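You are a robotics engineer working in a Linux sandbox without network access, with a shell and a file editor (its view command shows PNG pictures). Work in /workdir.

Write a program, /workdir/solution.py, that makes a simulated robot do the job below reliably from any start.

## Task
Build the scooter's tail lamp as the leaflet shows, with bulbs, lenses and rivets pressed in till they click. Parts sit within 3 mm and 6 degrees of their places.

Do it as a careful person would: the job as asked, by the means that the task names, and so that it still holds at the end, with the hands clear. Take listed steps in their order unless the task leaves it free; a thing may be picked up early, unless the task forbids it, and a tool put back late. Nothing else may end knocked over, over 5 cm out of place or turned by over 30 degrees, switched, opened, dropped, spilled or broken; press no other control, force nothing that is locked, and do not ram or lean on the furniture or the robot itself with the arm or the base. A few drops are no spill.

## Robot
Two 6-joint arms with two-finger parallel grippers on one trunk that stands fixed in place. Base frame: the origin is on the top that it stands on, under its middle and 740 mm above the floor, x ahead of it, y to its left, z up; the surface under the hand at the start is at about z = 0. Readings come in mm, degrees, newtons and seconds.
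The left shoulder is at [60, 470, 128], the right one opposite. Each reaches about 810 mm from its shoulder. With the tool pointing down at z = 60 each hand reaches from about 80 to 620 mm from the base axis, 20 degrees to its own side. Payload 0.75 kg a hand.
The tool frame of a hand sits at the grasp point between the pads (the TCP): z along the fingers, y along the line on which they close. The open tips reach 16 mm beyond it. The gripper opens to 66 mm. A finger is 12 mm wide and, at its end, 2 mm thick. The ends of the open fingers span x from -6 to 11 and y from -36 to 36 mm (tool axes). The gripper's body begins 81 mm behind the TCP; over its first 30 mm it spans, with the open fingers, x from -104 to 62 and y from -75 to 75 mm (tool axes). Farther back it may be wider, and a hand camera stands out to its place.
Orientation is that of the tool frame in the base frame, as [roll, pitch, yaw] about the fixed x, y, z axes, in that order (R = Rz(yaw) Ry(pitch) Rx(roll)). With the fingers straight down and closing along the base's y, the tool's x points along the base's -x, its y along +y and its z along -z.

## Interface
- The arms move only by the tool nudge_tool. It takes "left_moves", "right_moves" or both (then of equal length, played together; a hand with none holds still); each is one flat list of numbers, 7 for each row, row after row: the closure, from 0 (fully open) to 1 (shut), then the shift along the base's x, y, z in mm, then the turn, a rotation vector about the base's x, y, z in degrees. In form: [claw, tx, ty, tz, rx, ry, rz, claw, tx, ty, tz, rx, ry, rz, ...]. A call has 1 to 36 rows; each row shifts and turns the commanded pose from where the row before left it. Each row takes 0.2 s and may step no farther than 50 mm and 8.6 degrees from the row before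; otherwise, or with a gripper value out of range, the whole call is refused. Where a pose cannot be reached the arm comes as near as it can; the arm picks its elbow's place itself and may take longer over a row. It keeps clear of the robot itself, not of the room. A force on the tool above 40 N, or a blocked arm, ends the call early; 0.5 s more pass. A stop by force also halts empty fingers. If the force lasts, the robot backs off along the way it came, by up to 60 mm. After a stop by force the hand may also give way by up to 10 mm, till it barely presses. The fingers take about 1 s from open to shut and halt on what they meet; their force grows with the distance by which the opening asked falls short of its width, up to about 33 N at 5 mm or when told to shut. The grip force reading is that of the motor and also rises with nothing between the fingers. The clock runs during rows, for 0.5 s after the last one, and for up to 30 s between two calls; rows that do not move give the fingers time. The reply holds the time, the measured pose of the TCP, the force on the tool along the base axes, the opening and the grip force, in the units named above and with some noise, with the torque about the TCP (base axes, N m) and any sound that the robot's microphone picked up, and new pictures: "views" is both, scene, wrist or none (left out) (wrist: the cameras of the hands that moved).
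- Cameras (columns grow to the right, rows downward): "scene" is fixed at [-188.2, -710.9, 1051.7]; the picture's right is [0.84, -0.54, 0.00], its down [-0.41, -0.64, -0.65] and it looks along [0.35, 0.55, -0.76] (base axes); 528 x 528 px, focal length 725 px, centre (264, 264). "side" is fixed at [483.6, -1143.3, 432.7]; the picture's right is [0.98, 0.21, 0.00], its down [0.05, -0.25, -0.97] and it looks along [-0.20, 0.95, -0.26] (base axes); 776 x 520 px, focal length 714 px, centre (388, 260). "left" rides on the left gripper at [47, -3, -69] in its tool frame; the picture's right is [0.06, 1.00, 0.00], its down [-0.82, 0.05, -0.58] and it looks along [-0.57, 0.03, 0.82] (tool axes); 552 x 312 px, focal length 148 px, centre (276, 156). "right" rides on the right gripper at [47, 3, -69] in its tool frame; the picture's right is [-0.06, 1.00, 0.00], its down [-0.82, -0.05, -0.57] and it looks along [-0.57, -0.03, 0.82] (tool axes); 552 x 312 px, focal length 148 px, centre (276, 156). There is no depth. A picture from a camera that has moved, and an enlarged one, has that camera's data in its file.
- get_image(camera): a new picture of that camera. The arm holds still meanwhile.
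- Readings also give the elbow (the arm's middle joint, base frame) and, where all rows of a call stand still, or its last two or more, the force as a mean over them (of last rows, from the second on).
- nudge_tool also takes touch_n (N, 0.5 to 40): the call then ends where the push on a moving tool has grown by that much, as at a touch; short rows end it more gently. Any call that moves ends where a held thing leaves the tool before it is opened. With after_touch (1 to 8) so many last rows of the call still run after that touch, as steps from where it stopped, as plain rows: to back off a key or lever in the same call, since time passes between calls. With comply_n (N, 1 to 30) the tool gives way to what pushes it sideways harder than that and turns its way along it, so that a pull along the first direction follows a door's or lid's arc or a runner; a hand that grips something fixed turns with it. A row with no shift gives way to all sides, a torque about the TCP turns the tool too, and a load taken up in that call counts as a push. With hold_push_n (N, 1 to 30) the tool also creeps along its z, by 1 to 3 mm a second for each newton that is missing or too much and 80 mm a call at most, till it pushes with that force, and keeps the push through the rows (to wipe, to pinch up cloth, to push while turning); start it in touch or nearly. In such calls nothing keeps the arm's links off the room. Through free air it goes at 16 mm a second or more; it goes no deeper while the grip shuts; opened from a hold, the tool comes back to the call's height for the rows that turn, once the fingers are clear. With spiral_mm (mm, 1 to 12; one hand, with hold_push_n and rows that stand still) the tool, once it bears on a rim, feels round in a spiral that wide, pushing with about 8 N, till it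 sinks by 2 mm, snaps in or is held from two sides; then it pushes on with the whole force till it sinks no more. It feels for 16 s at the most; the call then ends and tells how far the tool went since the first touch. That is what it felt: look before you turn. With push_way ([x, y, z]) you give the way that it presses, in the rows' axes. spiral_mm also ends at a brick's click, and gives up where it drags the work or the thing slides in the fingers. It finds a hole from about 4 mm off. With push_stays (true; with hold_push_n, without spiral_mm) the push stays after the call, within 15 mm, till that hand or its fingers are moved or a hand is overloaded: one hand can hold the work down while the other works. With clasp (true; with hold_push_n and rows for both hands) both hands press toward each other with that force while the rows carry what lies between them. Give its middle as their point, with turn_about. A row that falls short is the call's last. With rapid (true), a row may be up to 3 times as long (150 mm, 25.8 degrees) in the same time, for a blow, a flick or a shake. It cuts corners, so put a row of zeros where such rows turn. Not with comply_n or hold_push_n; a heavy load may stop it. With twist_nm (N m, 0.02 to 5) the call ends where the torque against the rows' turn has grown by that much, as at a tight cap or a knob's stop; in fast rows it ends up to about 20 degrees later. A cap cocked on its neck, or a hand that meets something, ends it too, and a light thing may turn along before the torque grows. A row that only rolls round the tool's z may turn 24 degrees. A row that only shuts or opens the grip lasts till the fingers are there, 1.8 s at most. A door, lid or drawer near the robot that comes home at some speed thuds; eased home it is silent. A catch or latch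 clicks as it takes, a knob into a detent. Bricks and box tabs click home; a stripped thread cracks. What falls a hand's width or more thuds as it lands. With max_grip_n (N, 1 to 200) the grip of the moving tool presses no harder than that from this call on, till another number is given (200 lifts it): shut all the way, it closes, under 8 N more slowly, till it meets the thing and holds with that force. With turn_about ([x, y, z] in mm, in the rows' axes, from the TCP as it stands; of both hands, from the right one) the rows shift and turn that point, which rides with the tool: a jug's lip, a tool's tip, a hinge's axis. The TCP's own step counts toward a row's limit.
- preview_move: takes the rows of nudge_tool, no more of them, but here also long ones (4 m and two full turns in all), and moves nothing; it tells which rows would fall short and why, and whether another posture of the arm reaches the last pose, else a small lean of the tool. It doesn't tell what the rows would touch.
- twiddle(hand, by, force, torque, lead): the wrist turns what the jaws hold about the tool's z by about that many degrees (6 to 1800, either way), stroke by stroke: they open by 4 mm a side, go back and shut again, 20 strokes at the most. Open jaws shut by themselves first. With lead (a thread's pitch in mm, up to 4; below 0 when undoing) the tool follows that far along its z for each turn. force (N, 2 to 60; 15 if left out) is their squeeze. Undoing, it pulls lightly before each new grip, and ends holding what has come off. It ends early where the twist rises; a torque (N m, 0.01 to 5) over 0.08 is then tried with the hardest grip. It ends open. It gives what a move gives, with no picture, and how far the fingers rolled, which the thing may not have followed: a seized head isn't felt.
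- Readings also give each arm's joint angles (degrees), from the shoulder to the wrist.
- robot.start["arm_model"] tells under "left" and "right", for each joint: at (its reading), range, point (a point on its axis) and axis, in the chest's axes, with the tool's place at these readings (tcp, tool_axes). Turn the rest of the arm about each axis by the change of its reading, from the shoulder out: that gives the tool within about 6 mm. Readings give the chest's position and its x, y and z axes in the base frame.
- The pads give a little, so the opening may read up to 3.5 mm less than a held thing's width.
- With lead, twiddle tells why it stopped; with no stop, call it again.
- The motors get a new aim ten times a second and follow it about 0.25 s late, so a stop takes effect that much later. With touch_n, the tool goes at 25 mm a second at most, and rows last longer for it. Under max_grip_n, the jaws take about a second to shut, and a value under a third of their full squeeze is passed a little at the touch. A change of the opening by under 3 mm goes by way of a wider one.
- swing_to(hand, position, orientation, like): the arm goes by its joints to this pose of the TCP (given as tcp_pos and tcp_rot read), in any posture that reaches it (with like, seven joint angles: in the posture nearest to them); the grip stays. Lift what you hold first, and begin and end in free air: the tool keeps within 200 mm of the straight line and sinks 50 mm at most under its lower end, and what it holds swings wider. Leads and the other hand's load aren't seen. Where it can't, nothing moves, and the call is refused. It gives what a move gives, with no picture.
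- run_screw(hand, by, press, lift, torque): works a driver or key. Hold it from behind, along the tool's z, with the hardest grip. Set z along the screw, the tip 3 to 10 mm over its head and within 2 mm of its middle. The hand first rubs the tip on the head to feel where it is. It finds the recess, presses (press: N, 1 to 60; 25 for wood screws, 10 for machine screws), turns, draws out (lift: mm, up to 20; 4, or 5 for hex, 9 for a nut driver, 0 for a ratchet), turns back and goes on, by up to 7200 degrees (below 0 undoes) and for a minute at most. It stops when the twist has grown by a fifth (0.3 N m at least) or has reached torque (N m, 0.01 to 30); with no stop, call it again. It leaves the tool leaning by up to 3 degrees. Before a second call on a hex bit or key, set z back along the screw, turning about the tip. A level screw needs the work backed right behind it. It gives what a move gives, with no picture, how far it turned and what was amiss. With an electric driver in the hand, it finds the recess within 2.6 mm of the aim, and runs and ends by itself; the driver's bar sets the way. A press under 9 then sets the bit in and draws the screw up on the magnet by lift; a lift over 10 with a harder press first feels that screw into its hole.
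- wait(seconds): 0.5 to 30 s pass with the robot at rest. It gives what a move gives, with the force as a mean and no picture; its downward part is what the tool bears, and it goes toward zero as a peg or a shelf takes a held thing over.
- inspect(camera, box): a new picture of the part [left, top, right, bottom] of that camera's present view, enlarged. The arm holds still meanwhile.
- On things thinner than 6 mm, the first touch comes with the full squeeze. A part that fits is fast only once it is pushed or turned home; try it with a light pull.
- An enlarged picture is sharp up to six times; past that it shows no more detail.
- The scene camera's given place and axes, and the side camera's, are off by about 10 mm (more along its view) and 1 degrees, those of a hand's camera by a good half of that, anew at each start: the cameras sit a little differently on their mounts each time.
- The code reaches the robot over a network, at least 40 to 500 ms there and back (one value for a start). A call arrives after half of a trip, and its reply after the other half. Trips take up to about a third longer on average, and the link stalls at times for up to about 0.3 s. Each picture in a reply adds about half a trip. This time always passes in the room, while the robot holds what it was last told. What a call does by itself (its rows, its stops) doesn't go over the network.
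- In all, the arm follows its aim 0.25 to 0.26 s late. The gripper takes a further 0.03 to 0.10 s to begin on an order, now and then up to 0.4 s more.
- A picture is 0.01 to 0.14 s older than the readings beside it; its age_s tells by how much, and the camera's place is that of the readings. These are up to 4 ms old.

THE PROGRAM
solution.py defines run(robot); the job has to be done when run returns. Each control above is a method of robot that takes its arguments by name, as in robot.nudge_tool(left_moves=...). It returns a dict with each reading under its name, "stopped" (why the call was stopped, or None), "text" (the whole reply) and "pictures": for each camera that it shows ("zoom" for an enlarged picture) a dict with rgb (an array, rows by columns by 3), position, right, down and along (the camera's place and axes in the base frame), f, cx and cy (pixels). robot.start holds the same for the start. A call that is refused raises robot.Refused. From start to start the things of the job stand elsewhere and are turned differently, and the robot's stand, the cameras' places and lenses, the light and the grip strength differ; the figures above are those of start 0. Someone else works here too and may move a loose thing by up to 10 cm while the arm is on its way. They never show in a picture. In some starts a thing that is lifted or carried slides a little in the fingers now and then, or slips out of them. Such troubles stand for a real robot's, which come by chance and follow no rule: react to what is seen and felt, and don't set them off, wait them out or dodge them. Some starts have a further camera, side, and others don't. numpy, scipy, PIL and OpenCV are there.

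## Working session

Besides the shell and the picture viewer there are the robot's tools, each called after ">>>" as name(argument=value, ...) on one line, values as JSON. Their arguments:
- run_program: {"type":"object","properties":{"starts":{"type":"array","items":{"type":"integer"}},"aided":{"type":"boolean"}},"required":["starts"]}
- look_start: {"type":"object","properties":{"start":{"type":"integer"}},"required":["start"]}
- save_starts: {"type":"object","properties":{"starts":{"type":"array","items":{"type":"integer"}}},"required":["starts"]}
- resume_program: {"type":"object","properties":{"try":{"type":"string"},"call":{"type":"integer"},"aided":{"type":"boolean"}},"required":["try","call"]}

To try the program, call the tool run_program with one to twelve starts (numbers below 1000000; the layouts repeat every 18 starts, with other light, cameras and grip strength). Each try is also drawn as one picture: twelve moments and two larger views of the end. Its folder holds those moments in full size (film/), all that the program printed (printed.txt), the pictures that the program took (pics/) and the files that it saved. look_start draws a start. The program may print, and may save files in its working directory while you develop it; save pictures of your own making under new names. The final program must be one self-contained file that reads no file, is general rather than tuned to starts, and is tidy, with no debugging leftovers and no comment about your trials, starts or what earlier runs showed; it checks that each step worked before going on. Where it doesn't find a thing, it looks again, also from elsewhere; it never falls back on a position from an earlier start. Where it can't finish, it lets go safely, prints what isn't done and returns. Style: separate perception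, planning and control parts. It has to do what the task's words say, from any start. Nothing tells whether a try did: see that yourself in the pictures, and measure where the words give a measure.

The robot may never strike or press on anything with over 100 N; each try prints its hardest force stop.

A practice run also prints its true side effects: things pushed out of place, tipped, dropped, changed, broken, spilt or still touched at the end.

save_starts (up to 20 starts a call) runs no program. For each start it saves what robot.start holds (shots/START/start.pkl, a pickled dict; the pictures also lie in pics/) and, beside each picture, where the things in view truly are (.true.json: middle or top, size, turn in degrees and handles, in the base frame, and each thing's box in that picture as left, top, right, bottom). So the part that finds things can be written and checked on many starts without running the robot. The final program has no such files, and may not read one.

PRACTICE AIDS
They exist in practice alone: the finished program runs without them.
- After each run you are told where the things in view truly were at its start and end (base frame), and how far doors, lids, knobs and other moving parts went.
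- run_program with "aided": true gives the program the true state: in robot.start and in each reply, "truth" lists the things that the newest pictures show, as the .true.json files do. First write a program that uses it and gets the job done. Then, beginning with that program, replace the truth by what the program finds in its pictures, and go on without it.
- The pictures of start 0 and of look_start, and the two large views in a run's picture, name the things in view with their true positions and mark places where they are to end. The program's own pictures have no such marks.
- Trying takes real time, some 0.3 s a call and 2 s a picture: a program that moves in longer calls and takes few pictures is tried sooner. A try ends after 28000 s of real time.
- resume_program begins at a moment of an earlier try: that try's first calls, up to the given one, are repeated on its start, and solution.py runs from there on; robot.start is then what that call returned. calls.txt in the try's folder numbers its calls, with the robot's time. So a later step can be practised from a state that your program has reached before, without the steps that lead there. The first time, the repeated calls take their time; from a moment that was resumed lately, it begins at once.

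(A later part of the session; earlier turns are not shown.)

>>> run_program(starts=[54,55,56,60,61,67,83,89], aided=true)

```text
start 54: the program ran to its end; ended at 428 s after 194 calls; force stops 0; side effects: none; picture: runs/024_start54/film.png
truly, at the start (base frame, mm): long reflector middle [185.0, -54.0, 10.0], turned 137.0 degrees; round reflector middle [95.0, 58.0, 10.0], turned 16.0 degrees; round reflector middle [388.0, 143.0, 10.0], turned -45.0 degrees; black lamp surround middle [462.0, -98.0, 7.0], turned -86.0 degrees; clear stop bulb middle [129.0, -155.0, 21.0], turned -7.0 degrees; clear stop bulb middle [332.0, -98.0, 21.0], turned 94.0 degrees; orange indicator bulb middle [236.0, 104.0, 19.0], turned -123.0 degrees; orange indicator bulb middle [146.0, -280.0, 19.0], turned -5.0 degrees; red lens middle [266.0, 278.0, 24.0], turned -140.0 degrees; orange lens middle [324.0, 57.0, 24.0], turned 53.0 degrees; orange lens middle [434.0, 224.0, 24.0], turned -140.0 degrees; push rivet middle [389.0, -111.0, 12.0], turned -4.0 degrees; push rivet middle [450.0, -298.0, 12.0], turned -175.0 degrees; bulb board middle [304.0, -255.0, 10.0], turned -90.0 degrees; large lapped valve middle [274.0, -405.0, 40.0], turned -90.0 degrees; small lapped valve middle [274.0, -465.0, 40.0], turned -90.0 degrees
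truly, at the end (base frame, mm): long reflector middle [263.0, -40.0, 44.0], turned 90.0 degrees; round reflector middle [263.0, -115.0, 44.0], turned 46.0 degrees; round reflector middle [262.0, 36.0, 44.0], turned -62.0 degrees; black lamp surround middle [462.0, -98.0, 7.0], turned -86.0 degrees; clear stop bulb middle [268.0, -61.0, 85.0], turned -89.0 degrees; clear stop bulb middle [266.0, -62.0, 55.0], turned -35.0 degrees; orange indicator bulb middle [265.0, 36.0, 54.0], turned -83.0 degrees; orange indicator bulb middle [226.0, -150.0, 8.0], turned 97.0 degrees; red lens middle [266.0, 278.0, 24.0], turned -140.0 degrees; orange lens middle [324.0, 57.0, 24.0], turned 53.0 degrees; orange lens middle [434.0, 224.0, 24.0], turned -140.0 degrees; push rivet middle [389.0, -111.0, 12.0], turned -4.0 degrees; push rivet middle [450.0, -298.0, 12.0], turned -175.0 degrees; large lapped valve middle [274.0, -405.0, 40.0], turned -90.0 degrees; small lapped valve middle [274.0, -465.0, 40.0], turned -90.0 degrees; piston box middle [275.0, 460.0, 25.0], turned -86.0 degrees
truly, parts that move: brown carton right top flap turns from 90 (shut) to 0 (open) degrees: -0 at the start, -0 to -0 on the way, -0 at the end
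Cannot finish: dev end 3
Not done: orange lens not fitted; orange lens not fitted; red lens not fitted; surround not fitted; rivet not 
snaps 4 pops 0

start 55: the program ran to its end; ended at 611 s after 247 calls; force stops 0; side effects: none; picture: runs/024_start55/film.png
truly, at the start (base frame, mm): long reflector middle [397.0, -145.0, 10.0], turned -105.0 degrees; round reflector middle [131.0, -33.0, 10.0], turned 60.0 degrees; round reflector middle [385.0, 161.0, 10.0], turned -62.0 degrees; black lamp surround middle [493.0, 6.0, 7.0], turned 90.0 degrees; clear stop bulb middle [181.0, 38.0, 21.0], turned -15.0 degrees; clear stop bulb middle [120.0, -148.0, 21.0], turned -143.0 degrees; orange indicator bulb middle [156.0, -300.0, 19.0], turned 131.0 degrees; orange indicator bulb middle [205.0, -128.0, 19.0], turned -138.0 degrees; red lens middle [343.0, 26.0, 24.0], turned -68.0 degrees; orange lens middle [270.0, 240.0, 24.0], turned -57.0 degrees; orange lens middle [136.0, 160.0, 24.0], turned -66.0 degrees; push rivet middle [305.0, -80.0, 12.0], turned 46.0 degrees; push rivet middle [456.0, -287.0, 12.0], turned -27.0 degrees; bulb board middle [304.0, -255.0, 10.0], turned -90.0 degrees; large lapped valve middle [274.0, -405.0, 40.0], turned -90.0 degrees; red rubber seal middle [380.0, -433.0, 14.0], turned -90.0 degrees
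truly, at the end (base frame, mm): long reflector middle [262.0, -40.0, 44.0], turned -90.0 degrees; round reflector middle [264.0, -116.0, 44.0], turned -35.0 degrees; round reflector middle [263.0, 37.0, 44.0], turned -77.0 degrees; black lamp surround middle [493.0, 6.0, 7.0], turned 90.0 degrees; clear stop bulb middle [263.0, -60.0, 57.0], turned -90.0 degrees; clear stop bulb middle [263.0, -20.0, 57.0], turned -90.0 degrees; orange indicator bulb middle [263.0, -116.0, 55.0], turned 90.0 degrees; orange indicator bulb middle [263.0, 36.0, 55.0], turned -90.0 degrees; red lens middle [252.0, -37.0, 67.0], turned -91.0 degrees; orange lens middle [263.0, 36.0, 60.0], turned -44.0 degrees; orange lens middle [324.0, -139.0, 23.0], turned 130.0 degrees; push rivet middle [305.0, -80.0, 12.0], turned 46.0 degrees; push rivet middle [456.0, -287.0, 12.0], turned -27.0 degrees; large lapped valve middle [274.0, -405.0, 40.0], turned -90.0 degrees; small lapped valve middle [274.0, -465.0, 40.0], turned -90.0 degrees; piston box middle [275.0, 460.0, 25.0], turned -86.0 degrees
truly, parts that move: brown carton right top flap turns from 90 (shut) to 0 (open) degrees: -0 at the start, -0 to -0 on the way, -0 at the end
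Cannot finish: dev end 1
Not done: surround not fitted; rivet not fitted; rivet not fitted
snaps 7 pops 0

start 56: the program ran to its end; ended at 291 s after 130 calls; force stops 0; side effects: none; picture: runs/024_start56/film.png
truly, at the start (base frame, mm): long reflector middle [369.0, -38.0, 10.0], turned 77.0 degrees; round reflector middle [117.0, 26.0, 10.0], turned -58.0 degrees; round reflector middle [86.0, 176.0, 10.0], turned -90.0 degrees; black lamp surround middle [464.0, -64.0, 7.0], turned 91.0 degrees; clear stop bulb middle [445.0, -242.0, 21.0], turned -115.0 degrees; clear stop bulb middle [107.0, -159.0, 21.0], turned 79.0 degrees; orange indicator bulb middle [178.0, -44.0, 19.0], turned -73.0 degrees; orange indicator bulb middle [391.0, -125.0, 19.0], turned 56.0 degrees; red lens middle [432.0, 303.0, 24.0], turned -155.0 degrees; orange lens middle [388.0, 199.0, 24.0], turned -33.0 degrees; orange lens middle [303.0, 182.0, 24.0], turned -160.0 degrees; push rivet middle [309.0, 8.0, 12.0], turned 52.0 degrees; push rivet middle [182.0, -79.0, 12.0], turned 65.0 degrees; bulb board middle [304.0, -255.0, 10.0], turned -90.0 degrees; large lapped valve middle [274.0, -405.0, 40.0], turned -90.0 degrees; hollow dowel middle [225.0, -405.0, 18.0], turned -90.0 degrees
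truly, at the end (base frame, mm): long reflector middle [263.0, -40.0, 44.0], turned 90.0 degrees; round reflector middle [262.0, -116.0, 44.0], turned -22.0 degrees; round reflector middle [351.0, 35.0, 10.0], turned 20.0 degrees; black lamp surround middle [464.0, -64.0, 7.0], turned 91.0 degrees; clear stop bulb middle [445.0, -242.0, 21.0], turned -115.0 degrees; clear stop bulb middle [107.0, -159.0, 21.0], turned 79.0 degrees; orange indicator bulb middle [178.0, -44.0, 19.0], turned -73.0 degrees; orange indicator bulb middle [391.0, -125.0, 19.0], turned 56.0 degrees; red lens middle [432.0, 303.0, 24.0], turned -155.0 degrees; orange lens middle [388.0, 199.0, 24.0], turned -33.0 degrees; orange lens middle [303.0, 182.0, 24.0], turned -160.0 degrees; push rivet middle [323.0, 4.0, 8.0], turned 114.0 degrees; push rivet middle [182.0, -79.0, 12.0], turned 65.0 degrees; large lapped valve middle [274.0, -405.0, 40.0], turned -90.0 degrees; small lapped valve middle [274.0, -465.0, 40.0], turned -90.0 degrees; piston box middle [275.0, 460.0, 25.0], turned -86.0 degrees
truly, parts that move: brown carton right top flap turns from 90 (shut) to 0 (open) degrees: -0 at the start, -0 to -0 on the way, -0 at the end
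Cannot finish: dev end 2
Not done: clear bulb not fitted; clear bulb not fitted; orange bulb not fitted; orange bulb not fitted; orange
snaps 0 pops 0

start 60: the program ran to its end; ended at 623 s after 253 calls; force stops 0; side effects: none; picture: runs/024_start60/film.png
truly, at the start (base frame, mm): long reflector middle [484.0, -259.0, 10.0], turned 104.0 degrees; round reflector middle [361.0, 186.0, 10.0], turned 61.0 degrees; round reflector middle [211.0, 53.0, 10.0], turned -28.0 degrees; black lamp surround middle [474.0, -64.0, 7.0], turned -95.0 degrees; clear stop bulb middle [195.0, -332.0, 21.0], turned -107.0 degrees; clear stop bulb middle [146.0, -110.0, 21.0], turned 173.0 degrees; orange indicator bulb middle [201.0, -89.0, 19.0], turned 52.0 degrees; orange indicator bulb middle [305.0, -163.0, 19.0], turned -94.0 degrees; red lens middle [346.0, -82.0, 24.0], turned 84.0 degrees; orange lens middle [174.0, 165.0, 24.0], turned -123.0 degrees; orange lens middle [507.0, 219.0, 24.0], turned 52.0 degrees; push rivet middle [346.0, -168.0, 12.0], turned 127.0 degrees; push rivet middle [202.0, -255.0, 12.0], turned -86.0 degrees; large lapped valve middle [274.0, -405.0, 40.0], turned -90.0 degrees; small lapped valve middle [274.0, -465.0, 40.0], turned -90.0 degrees; bulb board middle [303.0, -255.0, 10.0], turned -90.0 degrees
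truly, at the end (base frame, mm): long reflector middle [263.0, -40.0, 44.0], turned 90.0 degrees; round reflector middle [263.0, 36.0, 44.0], turned 48.0 degrees; round reflector middle [263.0, -115.0, 44.0], turned 48.0 degrees; black lamp surround middle [474.0, -64.0, 7.0], turned -95.0 degrees; clear stop bulb middle [263.0, -20.0, 57.0], turned -90.0 degrees; clear stop bulb middle [263.0, -60.0, 57.0], turned 90.0 degrees; orange indicator bulb middle [263.0, 36.0, 55.0], turned 89.0 degrees; orange indicator bulb middle [263.0, -116.0, 55.0], turned -90.0 degrees; red lens middle [263.0, -44.0, 63.0], turned 90.0 degrees; orange lens middle [242.0, 30.0, 68.0], turned -131.0 degrees; orange lens middle [317.0, -139.0, 23.0], turned -29.0 degrees; push rivet middle [405.0, -136.0, 7.0], turned 123.0 degrees; push rivet middle [202.0, -255.0, 12.0], turned -86.0 degrees; large lapped valve middle [274.0, -405.0, 40.0], turned -90.0 degrees; small lapped valve middle [274.0, -465.0, 40.0], turned -90.0 degrees; piston box middle [275.0, 460.0, 25.0], turned -86.0 degrees
truly, parts that move: brown carton right top flap turns from 90 (shut) to 0 (open) degrees: -0 at the start, -0 to -0 on the way, -0 at the end
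Setback: the long reflector is not where it was
Cannot finish: dev end 4
Not done: surround not fitted; rivet not fitted; rivet not fitted
snaps 7 pops 0

start 61: the program ran to its end; ended at 404 s after 197 calls; force stops 0; side effects: none; picture: runs/024_start61/film.png
truly, at the start (base frame, mm): long reflector middle [334.0, 123.0, 10.0], turned -119.0 degrees; round reflector middle [154.0, 197.0, 10.0], turned -132.0 degrees; round reflector middle [230.0, 241.0, 10.0], turned -143.0 degrees; black lamp surround middle [456.0, 65.0, 7.0], turned -89.0 degrees; clear stop bulb middle [162.0, -147.0, 21.0], turned 49.0 degrees; clear stop bulb middle [373.0, -175.0, 21.0], turned 89.0 degrees; orange indicator bulb middle [112.0, -169.0, 19.0], turned -130.0 degrees; orange indicator bulb middle [413.0, -324.0, 19.0], turned 106.0 degrees; red lens middle [347.0, -18.0, 24.0], turned -174.0 degrees; orange lens middle [154.0, 36.0, 24.0], turned 30.0 degrees; orange lens middle [385.0, 336.0, 24.0], turned 158.0 degrees; push rivet middle [224.0, -145.0, 12.0], turned 1.0 degrees; push rivet middle [426.0, -185.0, 12.0], turned -142.0 degrees; bulb board middle [304.0, -255.0, 10.0], turned -90.0 degrees; large lapped valve middle [274.0, -405.0, 40.0], turned -90.0 degrees; red rubber seal middle [380.0, -433.0, 14.0], turned -90.0 degrees
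truly, at the end (base frame, mm): long reflector middle [263.0, -40.0, 44.0], turned -90.0 degrees; round reflector middle [263.0, 36.0, 44.0], turned -117.0 degrees; round reflector middle [263.0, -116.0, 44.0], turned -128.0 degrees; black lamp surround middle [456.0, 65.0, 7.0], turned -89.0 degrees; clear stop bulb middle [256.0, -47.0, 54.0], turned -4.0 degrees; clear stop bulb middle [260.0, -17.0, 58.0], turned 159.0 degrees; orange indicator bulb middle [262.0, -111.0, 58.0], turned -90.0 degrees; orange indicator bulb middle [263.0, 36.0, 56.0], turned 90.0 degrees; red lens middle [347.0, -18.0, 24.0], turned -174.0 degrees; orange lens middle [154.0, 36.0, 24.0], turned 30.0 degrees; orange lens middle [385.0, 336.0, 24.0], turned 158.0 degrees; push rivet middle [224.0, -145.0, 12.0], turned 1.0 degrees; push rivet middle [426.0, -185.0, 12.0], turned -142.0 degrees; large lapped valve middle [274.0, -405.0, 40.0], turned -90.0 degrees; small lapped valve middle [274.0, -465.0, 40.0], turned -90.0 degrees; piston box middle [275.0, 460.0, 25.0], turned -86.0 degrees
truly, parts that move: brown carton right top flap turns from 90 (shut) to 0 (open) degrees: -0 at the start, -0 to -0 on the way, -0 at the end
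Cannot finish: dev end 0
Not done: orange lens not fitted; orange lens not fitted; red lens not fitted; surround not fitted; rivet not 
snaps 4 pops 0

start 67: the program ran to its end; ended at 304 s after 129 calls; force stops 0; side effects: none; picture: runs/024_start67/film.png
truly, at the start (base frame, mm): long reflector middle [358.0, -67.0, 10.0], turned -34.0 degrees; round reflector middle [195.0, 54.0, 10.0], turned -68.0 degrees; round reflector middle [284.0, 264.0, 10.0], turned 93.0 degrees; black lamp surround middle [470.0, -22.0, 7.0], turned -95.0 degrees; clear stop bulb middle [153.0, -96.0, 21.0], turned -38.0 degrees; clear stop bulb middle [417.0, -321.0, 21.0], turned 17.0 degrees; orange indicator bulb middle [458.0, -323.0, 19.0], turned -13.0 degrees; orange indicator bulb middle [425.0, -208.0, 19.0], turned -30.0 degrees; red lens middle [366.0, 113.0, 24.0], turned 101.0 degrees; orange lens middle [131.0, 155.0, 24.0], turned 175.0 degrees; orange lens middle [195.0, 237.0, 24.0], turned -84.0 degrees; push rivet middle [223.0, -160.0, 12.0], turned -39.0 degrees; push rivet middle [270.0, 140.0, 12.0], turned -9.0 degrees; bulb board middle [304.0, -255.0, 10.0], turned -90.0 degrees; large lapped valve middle [274.0, -405.0, 40.0], turned -90.0 degrees; red rubber seal middle [380.0, -433.0, 14.0], turned -90.0 degrees
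truly, at the end (base frame, mm): long reflector middle [183.0, -27.0, 18.0], turned 126.0 degrees; round reflector middle [482.0, -208.0, 18.0], turned 146.0 degrees; round reflector middle [179.0, 100.0, 10.0], turned 41.0 degrees; black lamp surround middle [470.0, -22.0, 7.0], turned -95.0 degrees; clear stop bulb middle [153.0, -96.0, 21.0], turned -38.0 degrees; clear stop bulb middle [417.0, -321.0, 21.0], turned 17.0 degrees; orange indicator bulb middle [458.0, -323.0, 19.0], turned -13.0 degrees; orange indicator bulb middle [425.0, -208.0, 19.0], turned -30.0 degrees; red lens middle [366.0, 113.0, 24.0], turned 101.0 degrees; orange lens middle [131.0, 155.0, 24.0], turned 175.0 degrees; orange lens middle [195.0, 237.0, 24.0], turned -84.0 degrees; push rivet middle [223.0, -160.0, 12.0], turned -39.0 degrees; push rivet middle [270.0, 140.0, 12.0], turned -9.0 degrees; large lapped valve middle [274.0, -405.0, 40.0], turned -90.0 degrees; small lapped valve middle [274.0, -465.0, 40.0], turned -90.0 degrees; valve block middle [249.0, -435.0, 16.0], turned -90.0 degrees
truly, parts that move: brown carton right wall turns from 90 (shut) to 0 (open) degrees: 2 at the start, 2 to 2 on the way, 2 at the end; brown carton back wall turns from 90 (shut) to 0 (open) degrees: 178 at the start, 178 to 178 on the way, 178 at the end; brown carton back top flap turns from 90 (shut) to 0 (open) degrees: 0 at the start, 0 to 0 on the way, 0 at the end; brown carton right top flap turns from 90 (shut) to 0 (open) degrees: -0 at the start, -0 to -0 on the way, -0 at the end
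Cannot finish: dev end 5
Not done: clear bulb not fitted; clear bulb not fitted; orange bulb not fitted; orange bulb not fitted; orange
snaps 0 pops 0

start 83: the program ran to its end; ended at 435 s after 201 calls; force stops 0; side effects: none; picture: runs/024_start83/film.png
truly, at the start (base frame, mm): long reflector middle [173.0, 50.0, 10.0], turned 0.0 degrees; round reflector middle [310.0, 105.0, 10.0], turned 13.0 degrees; round reflector middle [256.0, 238.0, 10.0], turned 115.0 degrees; black lamp surround middle [475.0, -10.0, 7.0], turned -94.0 degrees; clear stop bulb middle [140.0, -65.0, 21.0], turned -19.0 degrees; clear stop bulb middle [380.0, -190.0, 21.0], turned 34.0 degrees; orange indicator bulb middle [401.0, -34.0, 19.0], turned 36.0 degrees; orange indicator bulb middle [490.0, -198.0, 19.0], turned 139.0 degrees; red lens middle [522.0, -269.0, 24.0], turned 169.0 degrees; orange lens middle [388.0, -105.0, 24.0], turned 73.0 degrees; orange lens middle [327.0, 312.0, 24.0], turned 18.0 degrees; push rivet middle [363.0, 14.0, 12.0], turned -49.0 degrees; push rivet middle [181.0, -161.0, 12.0], turned -45.0 degrees; bulb board middle [303.0, -255.0, 10.0], turned -90.0 degrees; large lapped valve middle [274.0, -405.0, 40.0], turned -90.0 degrees; tail lamp leaflet middle [639.0, 2.0, 133.0], turned -87.0 degrees
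truly, at the end (base frame, mm): long reflector middle [263.0, -40.0, 44.0], turned -90.0 degrees; round reflector middle [263.0, -117.0, 44.0], turned -9.0 degrees; round reflector middle [263.0, 35.0, 44.0], turned 105.0 degrees; black lamp surround middle [475.0, -10.0, 7.0], turned -94.0 degrees; clear stop bulb middle [267.0, -52.0, 66.0], turned -90.0 degrees; clear stop bulb middle [266.0, -26.0, 56.0], turned 88.0 degrees; orange indicator bulb middle [261.0, 27.0, 56.0], turned 100.0 degrees; orange indicator bulb middle [265.0, -124.0, 56.0], turned 97.0 degrees; red lens middle [522.0, -269.0, 24.0], turned 169.0 degrees; orange lens middle [388.0, -105.0, 24.0], turned 73.0 degrees; orange lens middle [327.0, 312.0, 24.0], turned 18.0 degrees; push rivet middle [363.0, 14.0, 12.0], turned -49.0 degrees; push rivet middle [181.0, -161.0, 12.0], turned -45.0 degrees; large lapped valve middle [274.0, -405.0, 40.0], turned -90.0 degrees; small lapped valve middle [274.0, -465.0, 40.0], turned -90.0 degrees; piston box middle [275.0, 460.0, 25.0], turned -86.0 degrees
truly, parts that move: brown carton right top flap turns from 90 (shut) to 0 (open) degrees: -0 at the start, -0 to -0 on the way, -0 at the end
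Setback: the round reflector is not where it was
Cannot finish: dev end 6
Not done: orange lens not fitted; orange lens not fitted; red lens not fitted; surround not fitted; rivet not 
snaps 4 pops 0

start 89: the program ran to its end; ended at 579 s after 270 calls; force stops 0; side effects: none; picture: runs/024_start89/film.png
truly, at the start (base frame, mm): long reflector middle [305.0, 158.0, 10.0], turned -170.0 degrees; round reflector middle [328.0, -51.0, 10.0], turned 54.0 degrees; round reflector middle [147.0, 161.0, 10.0], turned 62.0 degrees; black lamp surround middle [463.0, 1.0, 7.0], turned -95.0 degrees; clear stop bulb middle [179.0, -81.0, 21.0], turned -40.0 degrees; clear stop bulb middle [205.0, -169.0, 21.0], turned -114.0 degrees; orange indicator bulb middle [336.0, -170.0, 19.0], turned 7.0 degrees; orange indicator bulb middle [462.0, -252.0, 19.0], turned -130.0 degrees; red lens middle [352.0, 53.0, 24.0], turned -150.0 degrees; orange lens middle [478.0, 221.0, 24.0], turned -45.0 degrees; orange lens middle [284.0, 251.0, 24.0], turned 82.0 degrees; push rivet middle [390.0, -31.0, 12.0], turned 101.0 degrees; push rivet middle [217.0, -234.0, 12.0], turned -18.0 degrees; bulb board middle [304.0, -255.0, 10.0], turned -90.0 degrees; large lapped valve middle [274.0, -405.0, 40.0], turned -90.0 degrees; tail lamp leaflet middle [630.0, -49.0, 133.0], turned -86.0 degrees
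truly, at the end (base frame, mm): long reflector middle [263.0, -39.0, 44.0], turned 90.0 degrees; round reflector middle [263.0, -116.0, 44.0], turned 114.0 degrees; round reflector middle [263.0, 37.0, 44.0], turned 78.0 degrees; black lamp surround middle [263.0, -40.0, 41.0], turned -90.0 degrees; clear stop bulb middle [263.0, -20.0, 57.0], turned -90.0 degrees; clear stop bulb middle [263.0, -60.0, 57.0], turned -90.0 degrees; orange indicator bulb middle [263.0, 36.0, 55.0], turned 90.0 degrees; orange indicator bulb middle [263.0, -116.0, 55.0], turned -90.0 degrees; red lens middle [263.0, -40.0, 58.0], turned -90.0 degrees; orange lens middle [263.0, 36.0, 58.0], turned -74.0 degrees; orange lens middle [263.0, -116.0, 58.0], turned 22.0 degrees; push rivet middle [390.0, -31.0, 12.0], turned 101.0 degrees; push rivet middle [217.0, -234.0, 12.0], turned -18.0 degrees; large lapped valve middle [274.0, -405.0, 40.0], turned -90.0 degrees; small lapped valve middle [274.0, -465.0, 40.0], turned -90.0 degrees; piston box middle [275.0, 460.0, 25.0], turned -86.0 degrees
truly, parts that move: brown carton right top flap turns from 90 (shut) to 0 (open) degrees: -0 at the start, -0 to -0 on the way, -0 at the end
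Cannot finish: dev end 7
Not done: rivet not fitted; rivet not fitted
snaps 7 pops 0
```

```bash
cd /workdir && cat build && ./build && wc -l src/*.py solution.py && ls runs | tail -12
```

```text
#!/bin/bash
cd /workdir
if [ "$1" = final ]; then cat src/[a-g]_*.py > solution.py; else cat src/[a-g]_*.py dev/rec.py dev/trace.py "$@" > solution.py; fi
   172 src/a_head.py
   354 src/b_shapes.py
   157 src/c_control.py
   296 src/d_vision.py
   325 src/e_find.py
   323 src/f_plan.py
   422 src/g_job.py
  2109 solution.py
  4158 total
021_start89
021_start93
022_start81
023_start82
024_start54
024_start55
024_start56
024_start60
024_start61
024_start67
024_start83
024_start89
```

```bash
cd /workdir && cat src/g_job.py
```

```text
# =============================================================================
# The job
# =============================================================================

class Setback(Exception):
    """A step has not worked and may be tried again."""


class GiveUp(Exception):
    """The job cannot be finished."""


@dataclass
class Load:
    """A part in a hand."""
    arm: Arm
    part: Part
    held: np.ndarray      # its pose in the tool's frame
    width: float

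    @property
    def frame(self):
        return self.arm.tool @ self.held

    @property
    def gripped(self):
        return self.width - 5 < self.arm.width < self.width + 2.5 and self.arm.width > 1

    def tool_for(self, frame, lift=0.0):
        return shifted(frame, lift * UP) @ inverse(self.held)


class Job:
    # Distance, yaw, lean and roll of the left hand for its looks at the housing; the right one mirrors them.
    HOUSING_LOOKS = ((260, 0, 5, -12), (200, -30, 15, 0), (220, -60, 12, 0), (200, -125, 5, 12),
                     (190, -180, 10, 15), (150, -10, 28, 0), (200, 45, 0, -10), (290, 0, 5, -35),
                     (140, 0, 0, -5), (180, 0, -22, -15))
    SURVEY = np.array([(510, -260), (370, -260), (230, -260), (90, -260), (90, 0), (230, 0), (370, 0), (510, 0),
                       (90, 260), (230, 260), (370, 260), (510, 260), (510, 80)], float)

    def __init__(self, robot):
        self.robot = robot
        self.arms = [Arm(robot, side) for side in ("left", "right")]
        self.cameras = {arm: HandCamera(robot, arm) for arm in self.arms}
        self.bench = None
        self.working = None       # the arm that is out over the bench
        self.load = None
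        self.last_seen = {}       # for a kind of part that has gone missing
        self.decoys = []          # sightings that a close look did not bear out
        self.knocks = 0

    def run(self):
        self.attempt(self.calibrate)
        self.attempt(self.survey)
        for _ in range(40):
            self.attempt(self.secure)
            if not self.bench.next_kind():
                self.attempt(self.check_lamp)
            kind = self.bench.next_kind()
            if not kind:
                return
            self.attempt(self.fit_one, kind)
        raise GiveUp("the parts do not stay in their places")

    def attempt(self, step, *arguments):
        """Do a step, again and again if there are setbacks."""
        for _ in range(10):
            try:
                self.recover()
                return step(*arguments)
            except (Setback, Stopped) as trouble:
                print(f"Setback: {trouble}")
                self.knocks += isinstance(trouble, Stopped) and (not self.load or self.load.gripped)
            if self.knocks > 3:
                raise GiveUp("the arm keeps meeting something")
        raise GiveUp("a step has failed ten times over")

    def undone(self):
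        """What is left of the job, in words."""
        if not self.bench:
            return ["no part fitted"]
        return ([f"{kind.name} not fitted" for kind in ORDER for _ in self.bench.free_places(kind)]
                + ["a part is in its place but not clicked home"] * self.clicks_lacking())

    def clicks_lacking(self):
        """How many of the parts in their places have not clicked, or have popped loose again."""
        return sum(part.kind.clicks for part in self.bench.seated()) - sum(arm.snaps - arm.pops for arm in self.arms)

    # ---- moving about -------------------------------------------------------

    @staticmethod
    def parking(arm):
        return pose((280, 430 * arm.sign, 230), hand_rotation(0))

    def use(self, arm):
        """One arm at a time is out over the bench."""
        if self.working is not arm:
            self.park()
        self.working = arm

    def riding_points(self, opening):
        """Points on the hand and on what it holds, in the tool's frame."""
        held = [carry(self.load.held, self.load.part.kind.shape.bulk)] if self.load else []
        return np.vstack([HAND.points(opening), *held])

    def travel(self, arm, goal, opening=None):
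        """Take a hand to a pose, over whatever is in the way."""
        self.use(arm)
        if opening:
            arm.ask_opening(opening)
        points, load = self.riding_points(max(arm.width, opening or 0)), self.load
        first, second, goal = plan_route(self.bench, arm, goal, points, load and load.part)
        arm.move(first, first, second, second, goal, step=25.0 if load else 40.0)

    def park(self):
        if self.working:
            self.travel(self.working, self.parking(self.working), Arm.OPENING)
            self.working = None

    def rise(self, arm, height=CLEAR_HEIGHT):
        """Go straight up, gently at first, till the hand is clear of all parts."""
        start, load = arm.tool, self.load
        clear = raised_clear(self.bench, start, self.riding_points(arm.width), height, load and load.part)
        lift = max(5.0, (clear - start)[2, 3])
        lifts = [step for step in (1.5, 4, 8, 14, 22, 32, 44, 58) if step < lift - 2] + [lift]
        arm.follow([arm.links.solve(shifted(start, step * UP)) for step in lifts])

    # ---- looking ------------------------------------------------------------

    def calibrate(self):
        """Look at the housing from many sides, to learn its pose and each arm's errors."""
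        calibration = Calibration(list(self.cameras.values()))
        for arm in self.arms:
            arm.renew_command()
            arm.move(self.parking(arm))
        for arm, camera in self.cameras.items():
            spots = sorted(self.SURVEY + (40, 0), key=lambda spot: norm(spot - self.SURVEY.mean(0)))
            if calibration.housing is not None:
                spots.insert(0, calibration.housing[:2, 3])
            if not any(self.sight_housing(calibration, camera, spot, self.HOUSING_LOOKS[0]) for spot in spots):
                raise GiveUp("the housing is nowhere to be seen")
            for look in self.HOUSING_LOOKS[1:]:
                self.sight_housing(calibration, camera, calibration.housing[:2, 3], look)
            arm.move(self.parking(arm))
            if calibration.count(camera) < 5:
                raise GiveUp("the housing cannot be seen well enough")
        self.bench = Bench(calibration.housing, self.arms)

    def sight_housing(self, calibration, camera, spot, look):
        arm, (distance, yaw, lean, roll) = camera.arm, look
        tool = camera.watching(np.r_[spot, Housing.RIM], distance, hand_rotation(yaw * arm.sign, lean, roll * arm.sign))
        if arm.links.margin(tool) < 0:
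            return False
        camera.note_given_place(arm.move(tool, views="wrist"))
        if calibration.count(camera):
            view = camera.look(carry(calibration.housing, HOUSING.corners), 25 if calibration.count(camera) < 2 else 6)
        else:
            view = camera.look_wide(1.5)
        fit = find_housing(view, calibration.housing)
        if fit.support > 0.7:
            calibration.add(camera, view, fit)
        return fit.support > 0.7

    def look_down(self, spots, yaw=0.0):
        """Pictures of these spots of the bench, each by the arm that has the better view."""
        views = []
        for spot in np.clip(spots, (60, -340), (520, 340)):
            plans = [(*plan_view(self.bench, camera, spot, yaw=yaw), arm) for arm, camera in self.cameras.items()]
            tool, _, arm = min(plans, key=lambda plan: plan[1] + 8 * (plan[2] is not self.working))
            if tool is not None:
                self.travel(arm, tool, Arm.OPENING)
                views.append(self.cameras[arm].look_wide(2.5))
        return views

    def survey(self):
        views = self.look_down(self.SURVEY)
        self.bench.leaflets = find_leaflets(views)
        self.bench.board = find_board(views, self.bench.area)
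        self.bench.parts += find_parts(views, self.bench.area, self.bench.bodies(), self.bench.missing())

    def search(self, kind):
        """Look for a part, first round where it was last seen, then farther afield, then from other angles."""
        rounds = [(self.SURVEY, 0), (self.SURVEY + (-60, 110), 25), (self.SURVEY + (60, -110), -25)]
        if kind in self.last_seen:
            spot = self.last_seen[kind][:2]
            rounds.insert(0, (spot + [(-60, 0), (60, 0)], 0))
            rounds.insert(1, (spot + [(-150, -90), (150, -90), (150, 90), (-150, 90)], 0))
        for spots, yaw in rounds:
            views = self.look_down(spots, yaw)
            self.bench.parts = [part for part in self.bench.parts
                                if part.place is not None or not has_gone(part, views, self.bench.bodies(part))]
            decoys = [body for part in self.decoys for body in part.bodies
                      if not yaw and sum(norm(part.centre - other.centre) < 15 for other in self.decoys) > 1]
            self.bench.parts += find_parts(views, self.bench.area, self.bench.bodies() + decoys,
                                           self.bench.missing(), fallen=True)
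            if self.bench.loose(kind):
                return
        raise GiveUp(f"no {kind.name} is to be seen")

    def lose(self, part):
        self.bench.parts.remove(part)
        self.last_seen[part.kind] = part.centre

    def look_in_hand(self):
        load = self.load
        view = self.cameras[load.arm].look(carry(load.frame, load.part.kind.shape.cloud), 7)
        held = locate_in_hand(load.part.kind, view, load.held)
        if held is None:
            raise Setback(f"the {load.part.kind.name} is not to be seen in the hand")
        load.held = held

    def check_seated(self, arm, parts):
        """Look whether parts sit where they should; those that do not count as loose again."""
        view = self.cameras[arm].look(np.vstack([part.cloud for part in parts]), 8)
        for part in parts:
            if not sits_at(part, view, self.bench.bodies(part)):
                part.place = None
        return all(part.place is not None for part in parts)

    def check_lamp(self):
        """A last look at the parts that show from outside."""
        arm = self.working or self.arms[0]
        self.travel(arm, plan_view(self.bench, self.cameras[arm], self.bench.housing[:2, 3], 290.0)[0], Arm.OPENING)
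        self.check_seated(arm, [part for part in self.bench.parts if part.kind in ORDER[-4:]])

    # ---- fitting parts ------------------------------------------------------

    def fit_one(self, kind):
        """Fit a part of that kind, or move it to where it can be taken to its seat from."""
        if not self.bench.loose(kind):
            self.search(kind)
        part, place = choose_part(self.bench, self.arms, kind)
        places = [place] + [other for other in self.bench.free_places(kind)
                            if kind.handed and other != place and other not in part.refused]
        grasp, direct = self.approach(part, [self.bench.seat(kind, place) for place in places])
        if self.bench.is_at(part, place) and part.clicked == kind.clicks:
            part.frame, part.place = self.bench.seat(kind, place), place
            return
        self.take(part, grasp)
        self.rise(grasp.arm, max(CLEAR_HEIGHT, part.foot + kind.shape.size[2]))
        if not direct:
            self.put_down(grasp.goal)
            return
        for place in places * 2:
            clicked = self.insert(self.bench.seat(kind, place)) and kind.clicks
            if clicked == kind.clicks:
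                break
            part.refused.append(place)
        part.place, part.clicked = place, clicked
        self.let_go(self.bench.seat(kind, place))
        if not self.check_seated(grasp.arm, [part]):
            raise Setback(f"the {kind.name} does not sit as it should")

    def choose_grasp(self, part, seats):
        """A grasp, and whether it leads straight to the first seat. It serves the other seats too if it can."""
        grasps = grasps_of(self.bench, self.arms, part)
        while True:
            direct = plan_grasp(self.bench, part, grasps, seats) or plan_grasp(self.bench, part, grasps, seats[:1])
            grasp = direct or plan_shift(self.bench, self.arms, part, grasps, seats[0])
            if not grasp:
                self.lose(part)
                self.decoys.append(part)
                raise Setback(f"there is no way to take the {part.kind.name}")
            self.use(grasp.arm)
            tool = part.frame @ grasp.hold
            if not self.bench.nearness_to_robot(carry(tool, HAND.span)) or grasp.arm.reaches(tool):
                return grasp, direct is not None
            grasps = [other for other in grasps
                      if other.arm is not grasp.arm or norm(difference(other.hold, grasp.hold)[3:]) > 12]

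    def approach(self, part, seats):
        """Hover over a part and see just where it is. Gives what choose_grasp gives."""
        view = None
        for looks_left in (3, 2, 1, 0):
            looker = self.working
            grasp, direct = self.choose_grasp(part, seats)
            top = 120.0 if self.bench.trespass(part.cloud) else max(CLEAR_HEIGHT, part.top + 18)
            opening = max(grasp.opening, 45)
            hover = raised_clear(self.bench, part.frame @ grasp.hold, HAND.points(opening), top)
            step = difference(view.tool, hover) if view and looker is grasp.arm else np.full(6, np.inf)
            if norm(step[:3]) < 25 and norm(step[3:]) < 35:
                break
            self.travel(grasp.arm, hover, opening)
            if looks_left:
                view = self.cameras[grasp.arm].look(part.cloud, 11)
                frame = locate(part, view, self.bench.bodies(part), self.bench.level)
                if frame is None:
                    self.lose(part)
                    self.decoys.append(part)
                    raise Setback(f"the {part.kind.name} is not where it was")
                part.frame = frame
        return grasp, direct

    def take(self, part, grasp):
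        arm, tool = grasp.arm, part.frame @ grasp.hold
        above = raised(tool, HAND.points(grasp.opening), max(CLEAR_HEIGHT, part.top + 8))
        arm.ask_opening(grasp.opening)
        arm.move(above, above, above, tool, step=10.0)
        part.tried.append(tool)
        if not arm.settle(tool, Hand.PAD, 2.2):
            raise Setback(f"the fingers do not get down beside the {part.kind.name}")
        arm.set_opening(0)
        held = inverse(arm.tool) @ part.frame
        middle = carry(held, carry(grasp.hold, Hand.PAD))
        self.load = Load(arm, part, shifted(held, (0, -middle[1], 0)), grasp.width)
        if not self.load.gripped:
            raise Setback(f"the fingers have not closed on the {part.kind.name}")
        part.tried.pop()
        part.clicked = False
        if part.foot < 6:
            self.bench.levels.append(part.foot)

    def insert(self, seat):
        """Bring the held part over its seat and press it home. Tells whether it clicked."""
        load = self.load
        arm, kind = load.arm, load.part.kind
        depth = kind.mouth - kind.seat
        snaps = arm.snaps
        under = [other.top for other in self.bench.seated()
                 if norm((other.frame - seat)[:2, 3]) < kind.shape.size[0] / 2 + 20]
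        hover = max([CLEAR_HEIGHT] + [top + 8 for top in under]) - kind.seat

        def height():
            return (load.frame - seat)[2, 3]

        def clicked():
            return arm.snaps > snaps

        def aim():
            goal = plan_put(self.bench, arm, load.part, load.held, seat, load.width, True)
            if goal is None:
                raise Setback(f"the {kind.name} lies badly in the hand")
            return goal

        for miss in ((0, 0), (0, 0), (1.2, 0), (-1.2, 0), (0, 1.2), (0, -1.2)):
            self.travel(arm, load.tool_for(aim(), hover))
            self.look_in_hand()
            goal = shifted(aim(), (*miss, 0))
            if abs(difference(arm.tool, load.tool_for(goal, hover))).max() > 8:
                self.travel(arm, load.tool_for(goal, hover))
            arm.move(load.tool_for(goal, hover - 3), load.tool_for(goal, depth + 2.5), step=8.0)
            arm.settle(load.tool_for(goal, depth + 2.5), load.held[:3, 3], 1.4)
            arm.move(load.tool_for(goal, depth - 5), step=1.5)
            if height() < depth - 2.5 and not clicked():
                arm.move(load.tool_for(goal), step=3.0)
            if isinstance(kind.shape, Lens) and self.clicks_lacking() > 0:
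                raise Setback(f"a bulb may have come loose under the {kind.name}")
            if clicked() or height() < 4:
                gently = {} if kind.clicks and not clicked() else {"forces": (2.0,)}
                arm.press_home(load.tool_for(goal), load.held[:3, 3], **gently)
                if clicked() or (load.gripped and height() < 2.5):
                    return clicked()
            self.rise(arm, kind.seat + hover)
        raise Setback(f"the {kind.name} does not find its seat")

    def secure(self):
        """While a click is lacking, press on the parts that can be got at, the nearest to the hand first."""
        hand = (self.working or self.arms[0]).tool[:3, 3]
        for part in sorted(self.bench.seated(), key=lambda other: norm((other.centre - hand)[:2])):
            if self.clicks_lacking() > 0 and part.kind.clicks and self.bench.uncovered(part):
                self.push(part)

    def push(self, part):
        """Press a part home with the fingertips, if it still sits in its place."""
        arm, tool, tip = plan_push(self.bench, self.arms, part)
        self.travel(arm, raised_clear(self.bench, tool, HAND.points(45), part.top + 18), 45)
        if self.check_seated(arm, [part]):
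            arm.set_opening(1)
            arm.move(shifted(tool, 15 * UP), shifted(tool, 4 * UP), step=6.0)
            arm.settle(shifted(tool, 4 * UP), tip, 1.4)
            arm.move(shifted(tool, -1.5 * UP), step=1.0)
            arm.press_home(tool, tip)
            self.rise(arm, part.top + 18)

    def put_down(self, spot):
        """Stand or lay the held part on the bench."""
        load = self.load
        self.travel(load.arm, load.tool_for(spot, 25))
        load.arm.move(load.tool_for(spot, 20), load.tool_for(spot, 4), step=6.0)
        load.arm.move(load.tool_for(spot, -2), step=1.0)
        load.arm.press(load.arm.tool, Hand.PAD, 0.0, 0.0)
        self.let_go(spot)

    def let_go(self, frame):
        """Leave the held part in that pose."""
        load, self.load = self.load, None
        load.part.frame, load.part.disturbed = frame, True
        load.arm.set_opening(load.width + 6)
        self.rise(load.arm, max(CLEAR_HEIGHT, load.part.top + 18))

    def recover(self):
        """After a setback: get the hand empty and clear, and its command known."""
        arm, load = self.working, self.load
        if not arm:
            return
        if load and not load.gripped:
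            self.let_go(load.frame)
            self.lose(load.part)
        clear = raised_clear(self.bench, arm.tool, self.riding_points(arm.width), CLEAR_HEIGHT, load and load.part)
        if (clear - arm.tool)[2, 3] > 5 or not arm.command_known:
            self.rise(arm, 90.0)
        if not arm.command_known:
            arm.renew_command()
        if self.load:
            spots = (plan_put(self.bench, arm, load.part, load.held, spot, load.width, False)
                     for spot in itertools.islice(free_spots(self.bench, load.part), 48))
            self.put_down(next((spot for spot in spots if spot is not None), load.part.frame))


def run(robot):
    job = Job(robot)
    try:
        job.run()
    except (GiveUp, Stopped, robot.Refused) as reason:
        print(f"Cannot finish: {reason}")
    try:
        job.recover()
        job.park()
    except (GiveUp, Setback, Stopped, robot.Refused) as reason:
        print(f"Cannot clear the hands: {reason}")
    undone = job.undone()
    print("Not done: " + "; ".join(undone) if undone else "The tail lamp is built.")
```

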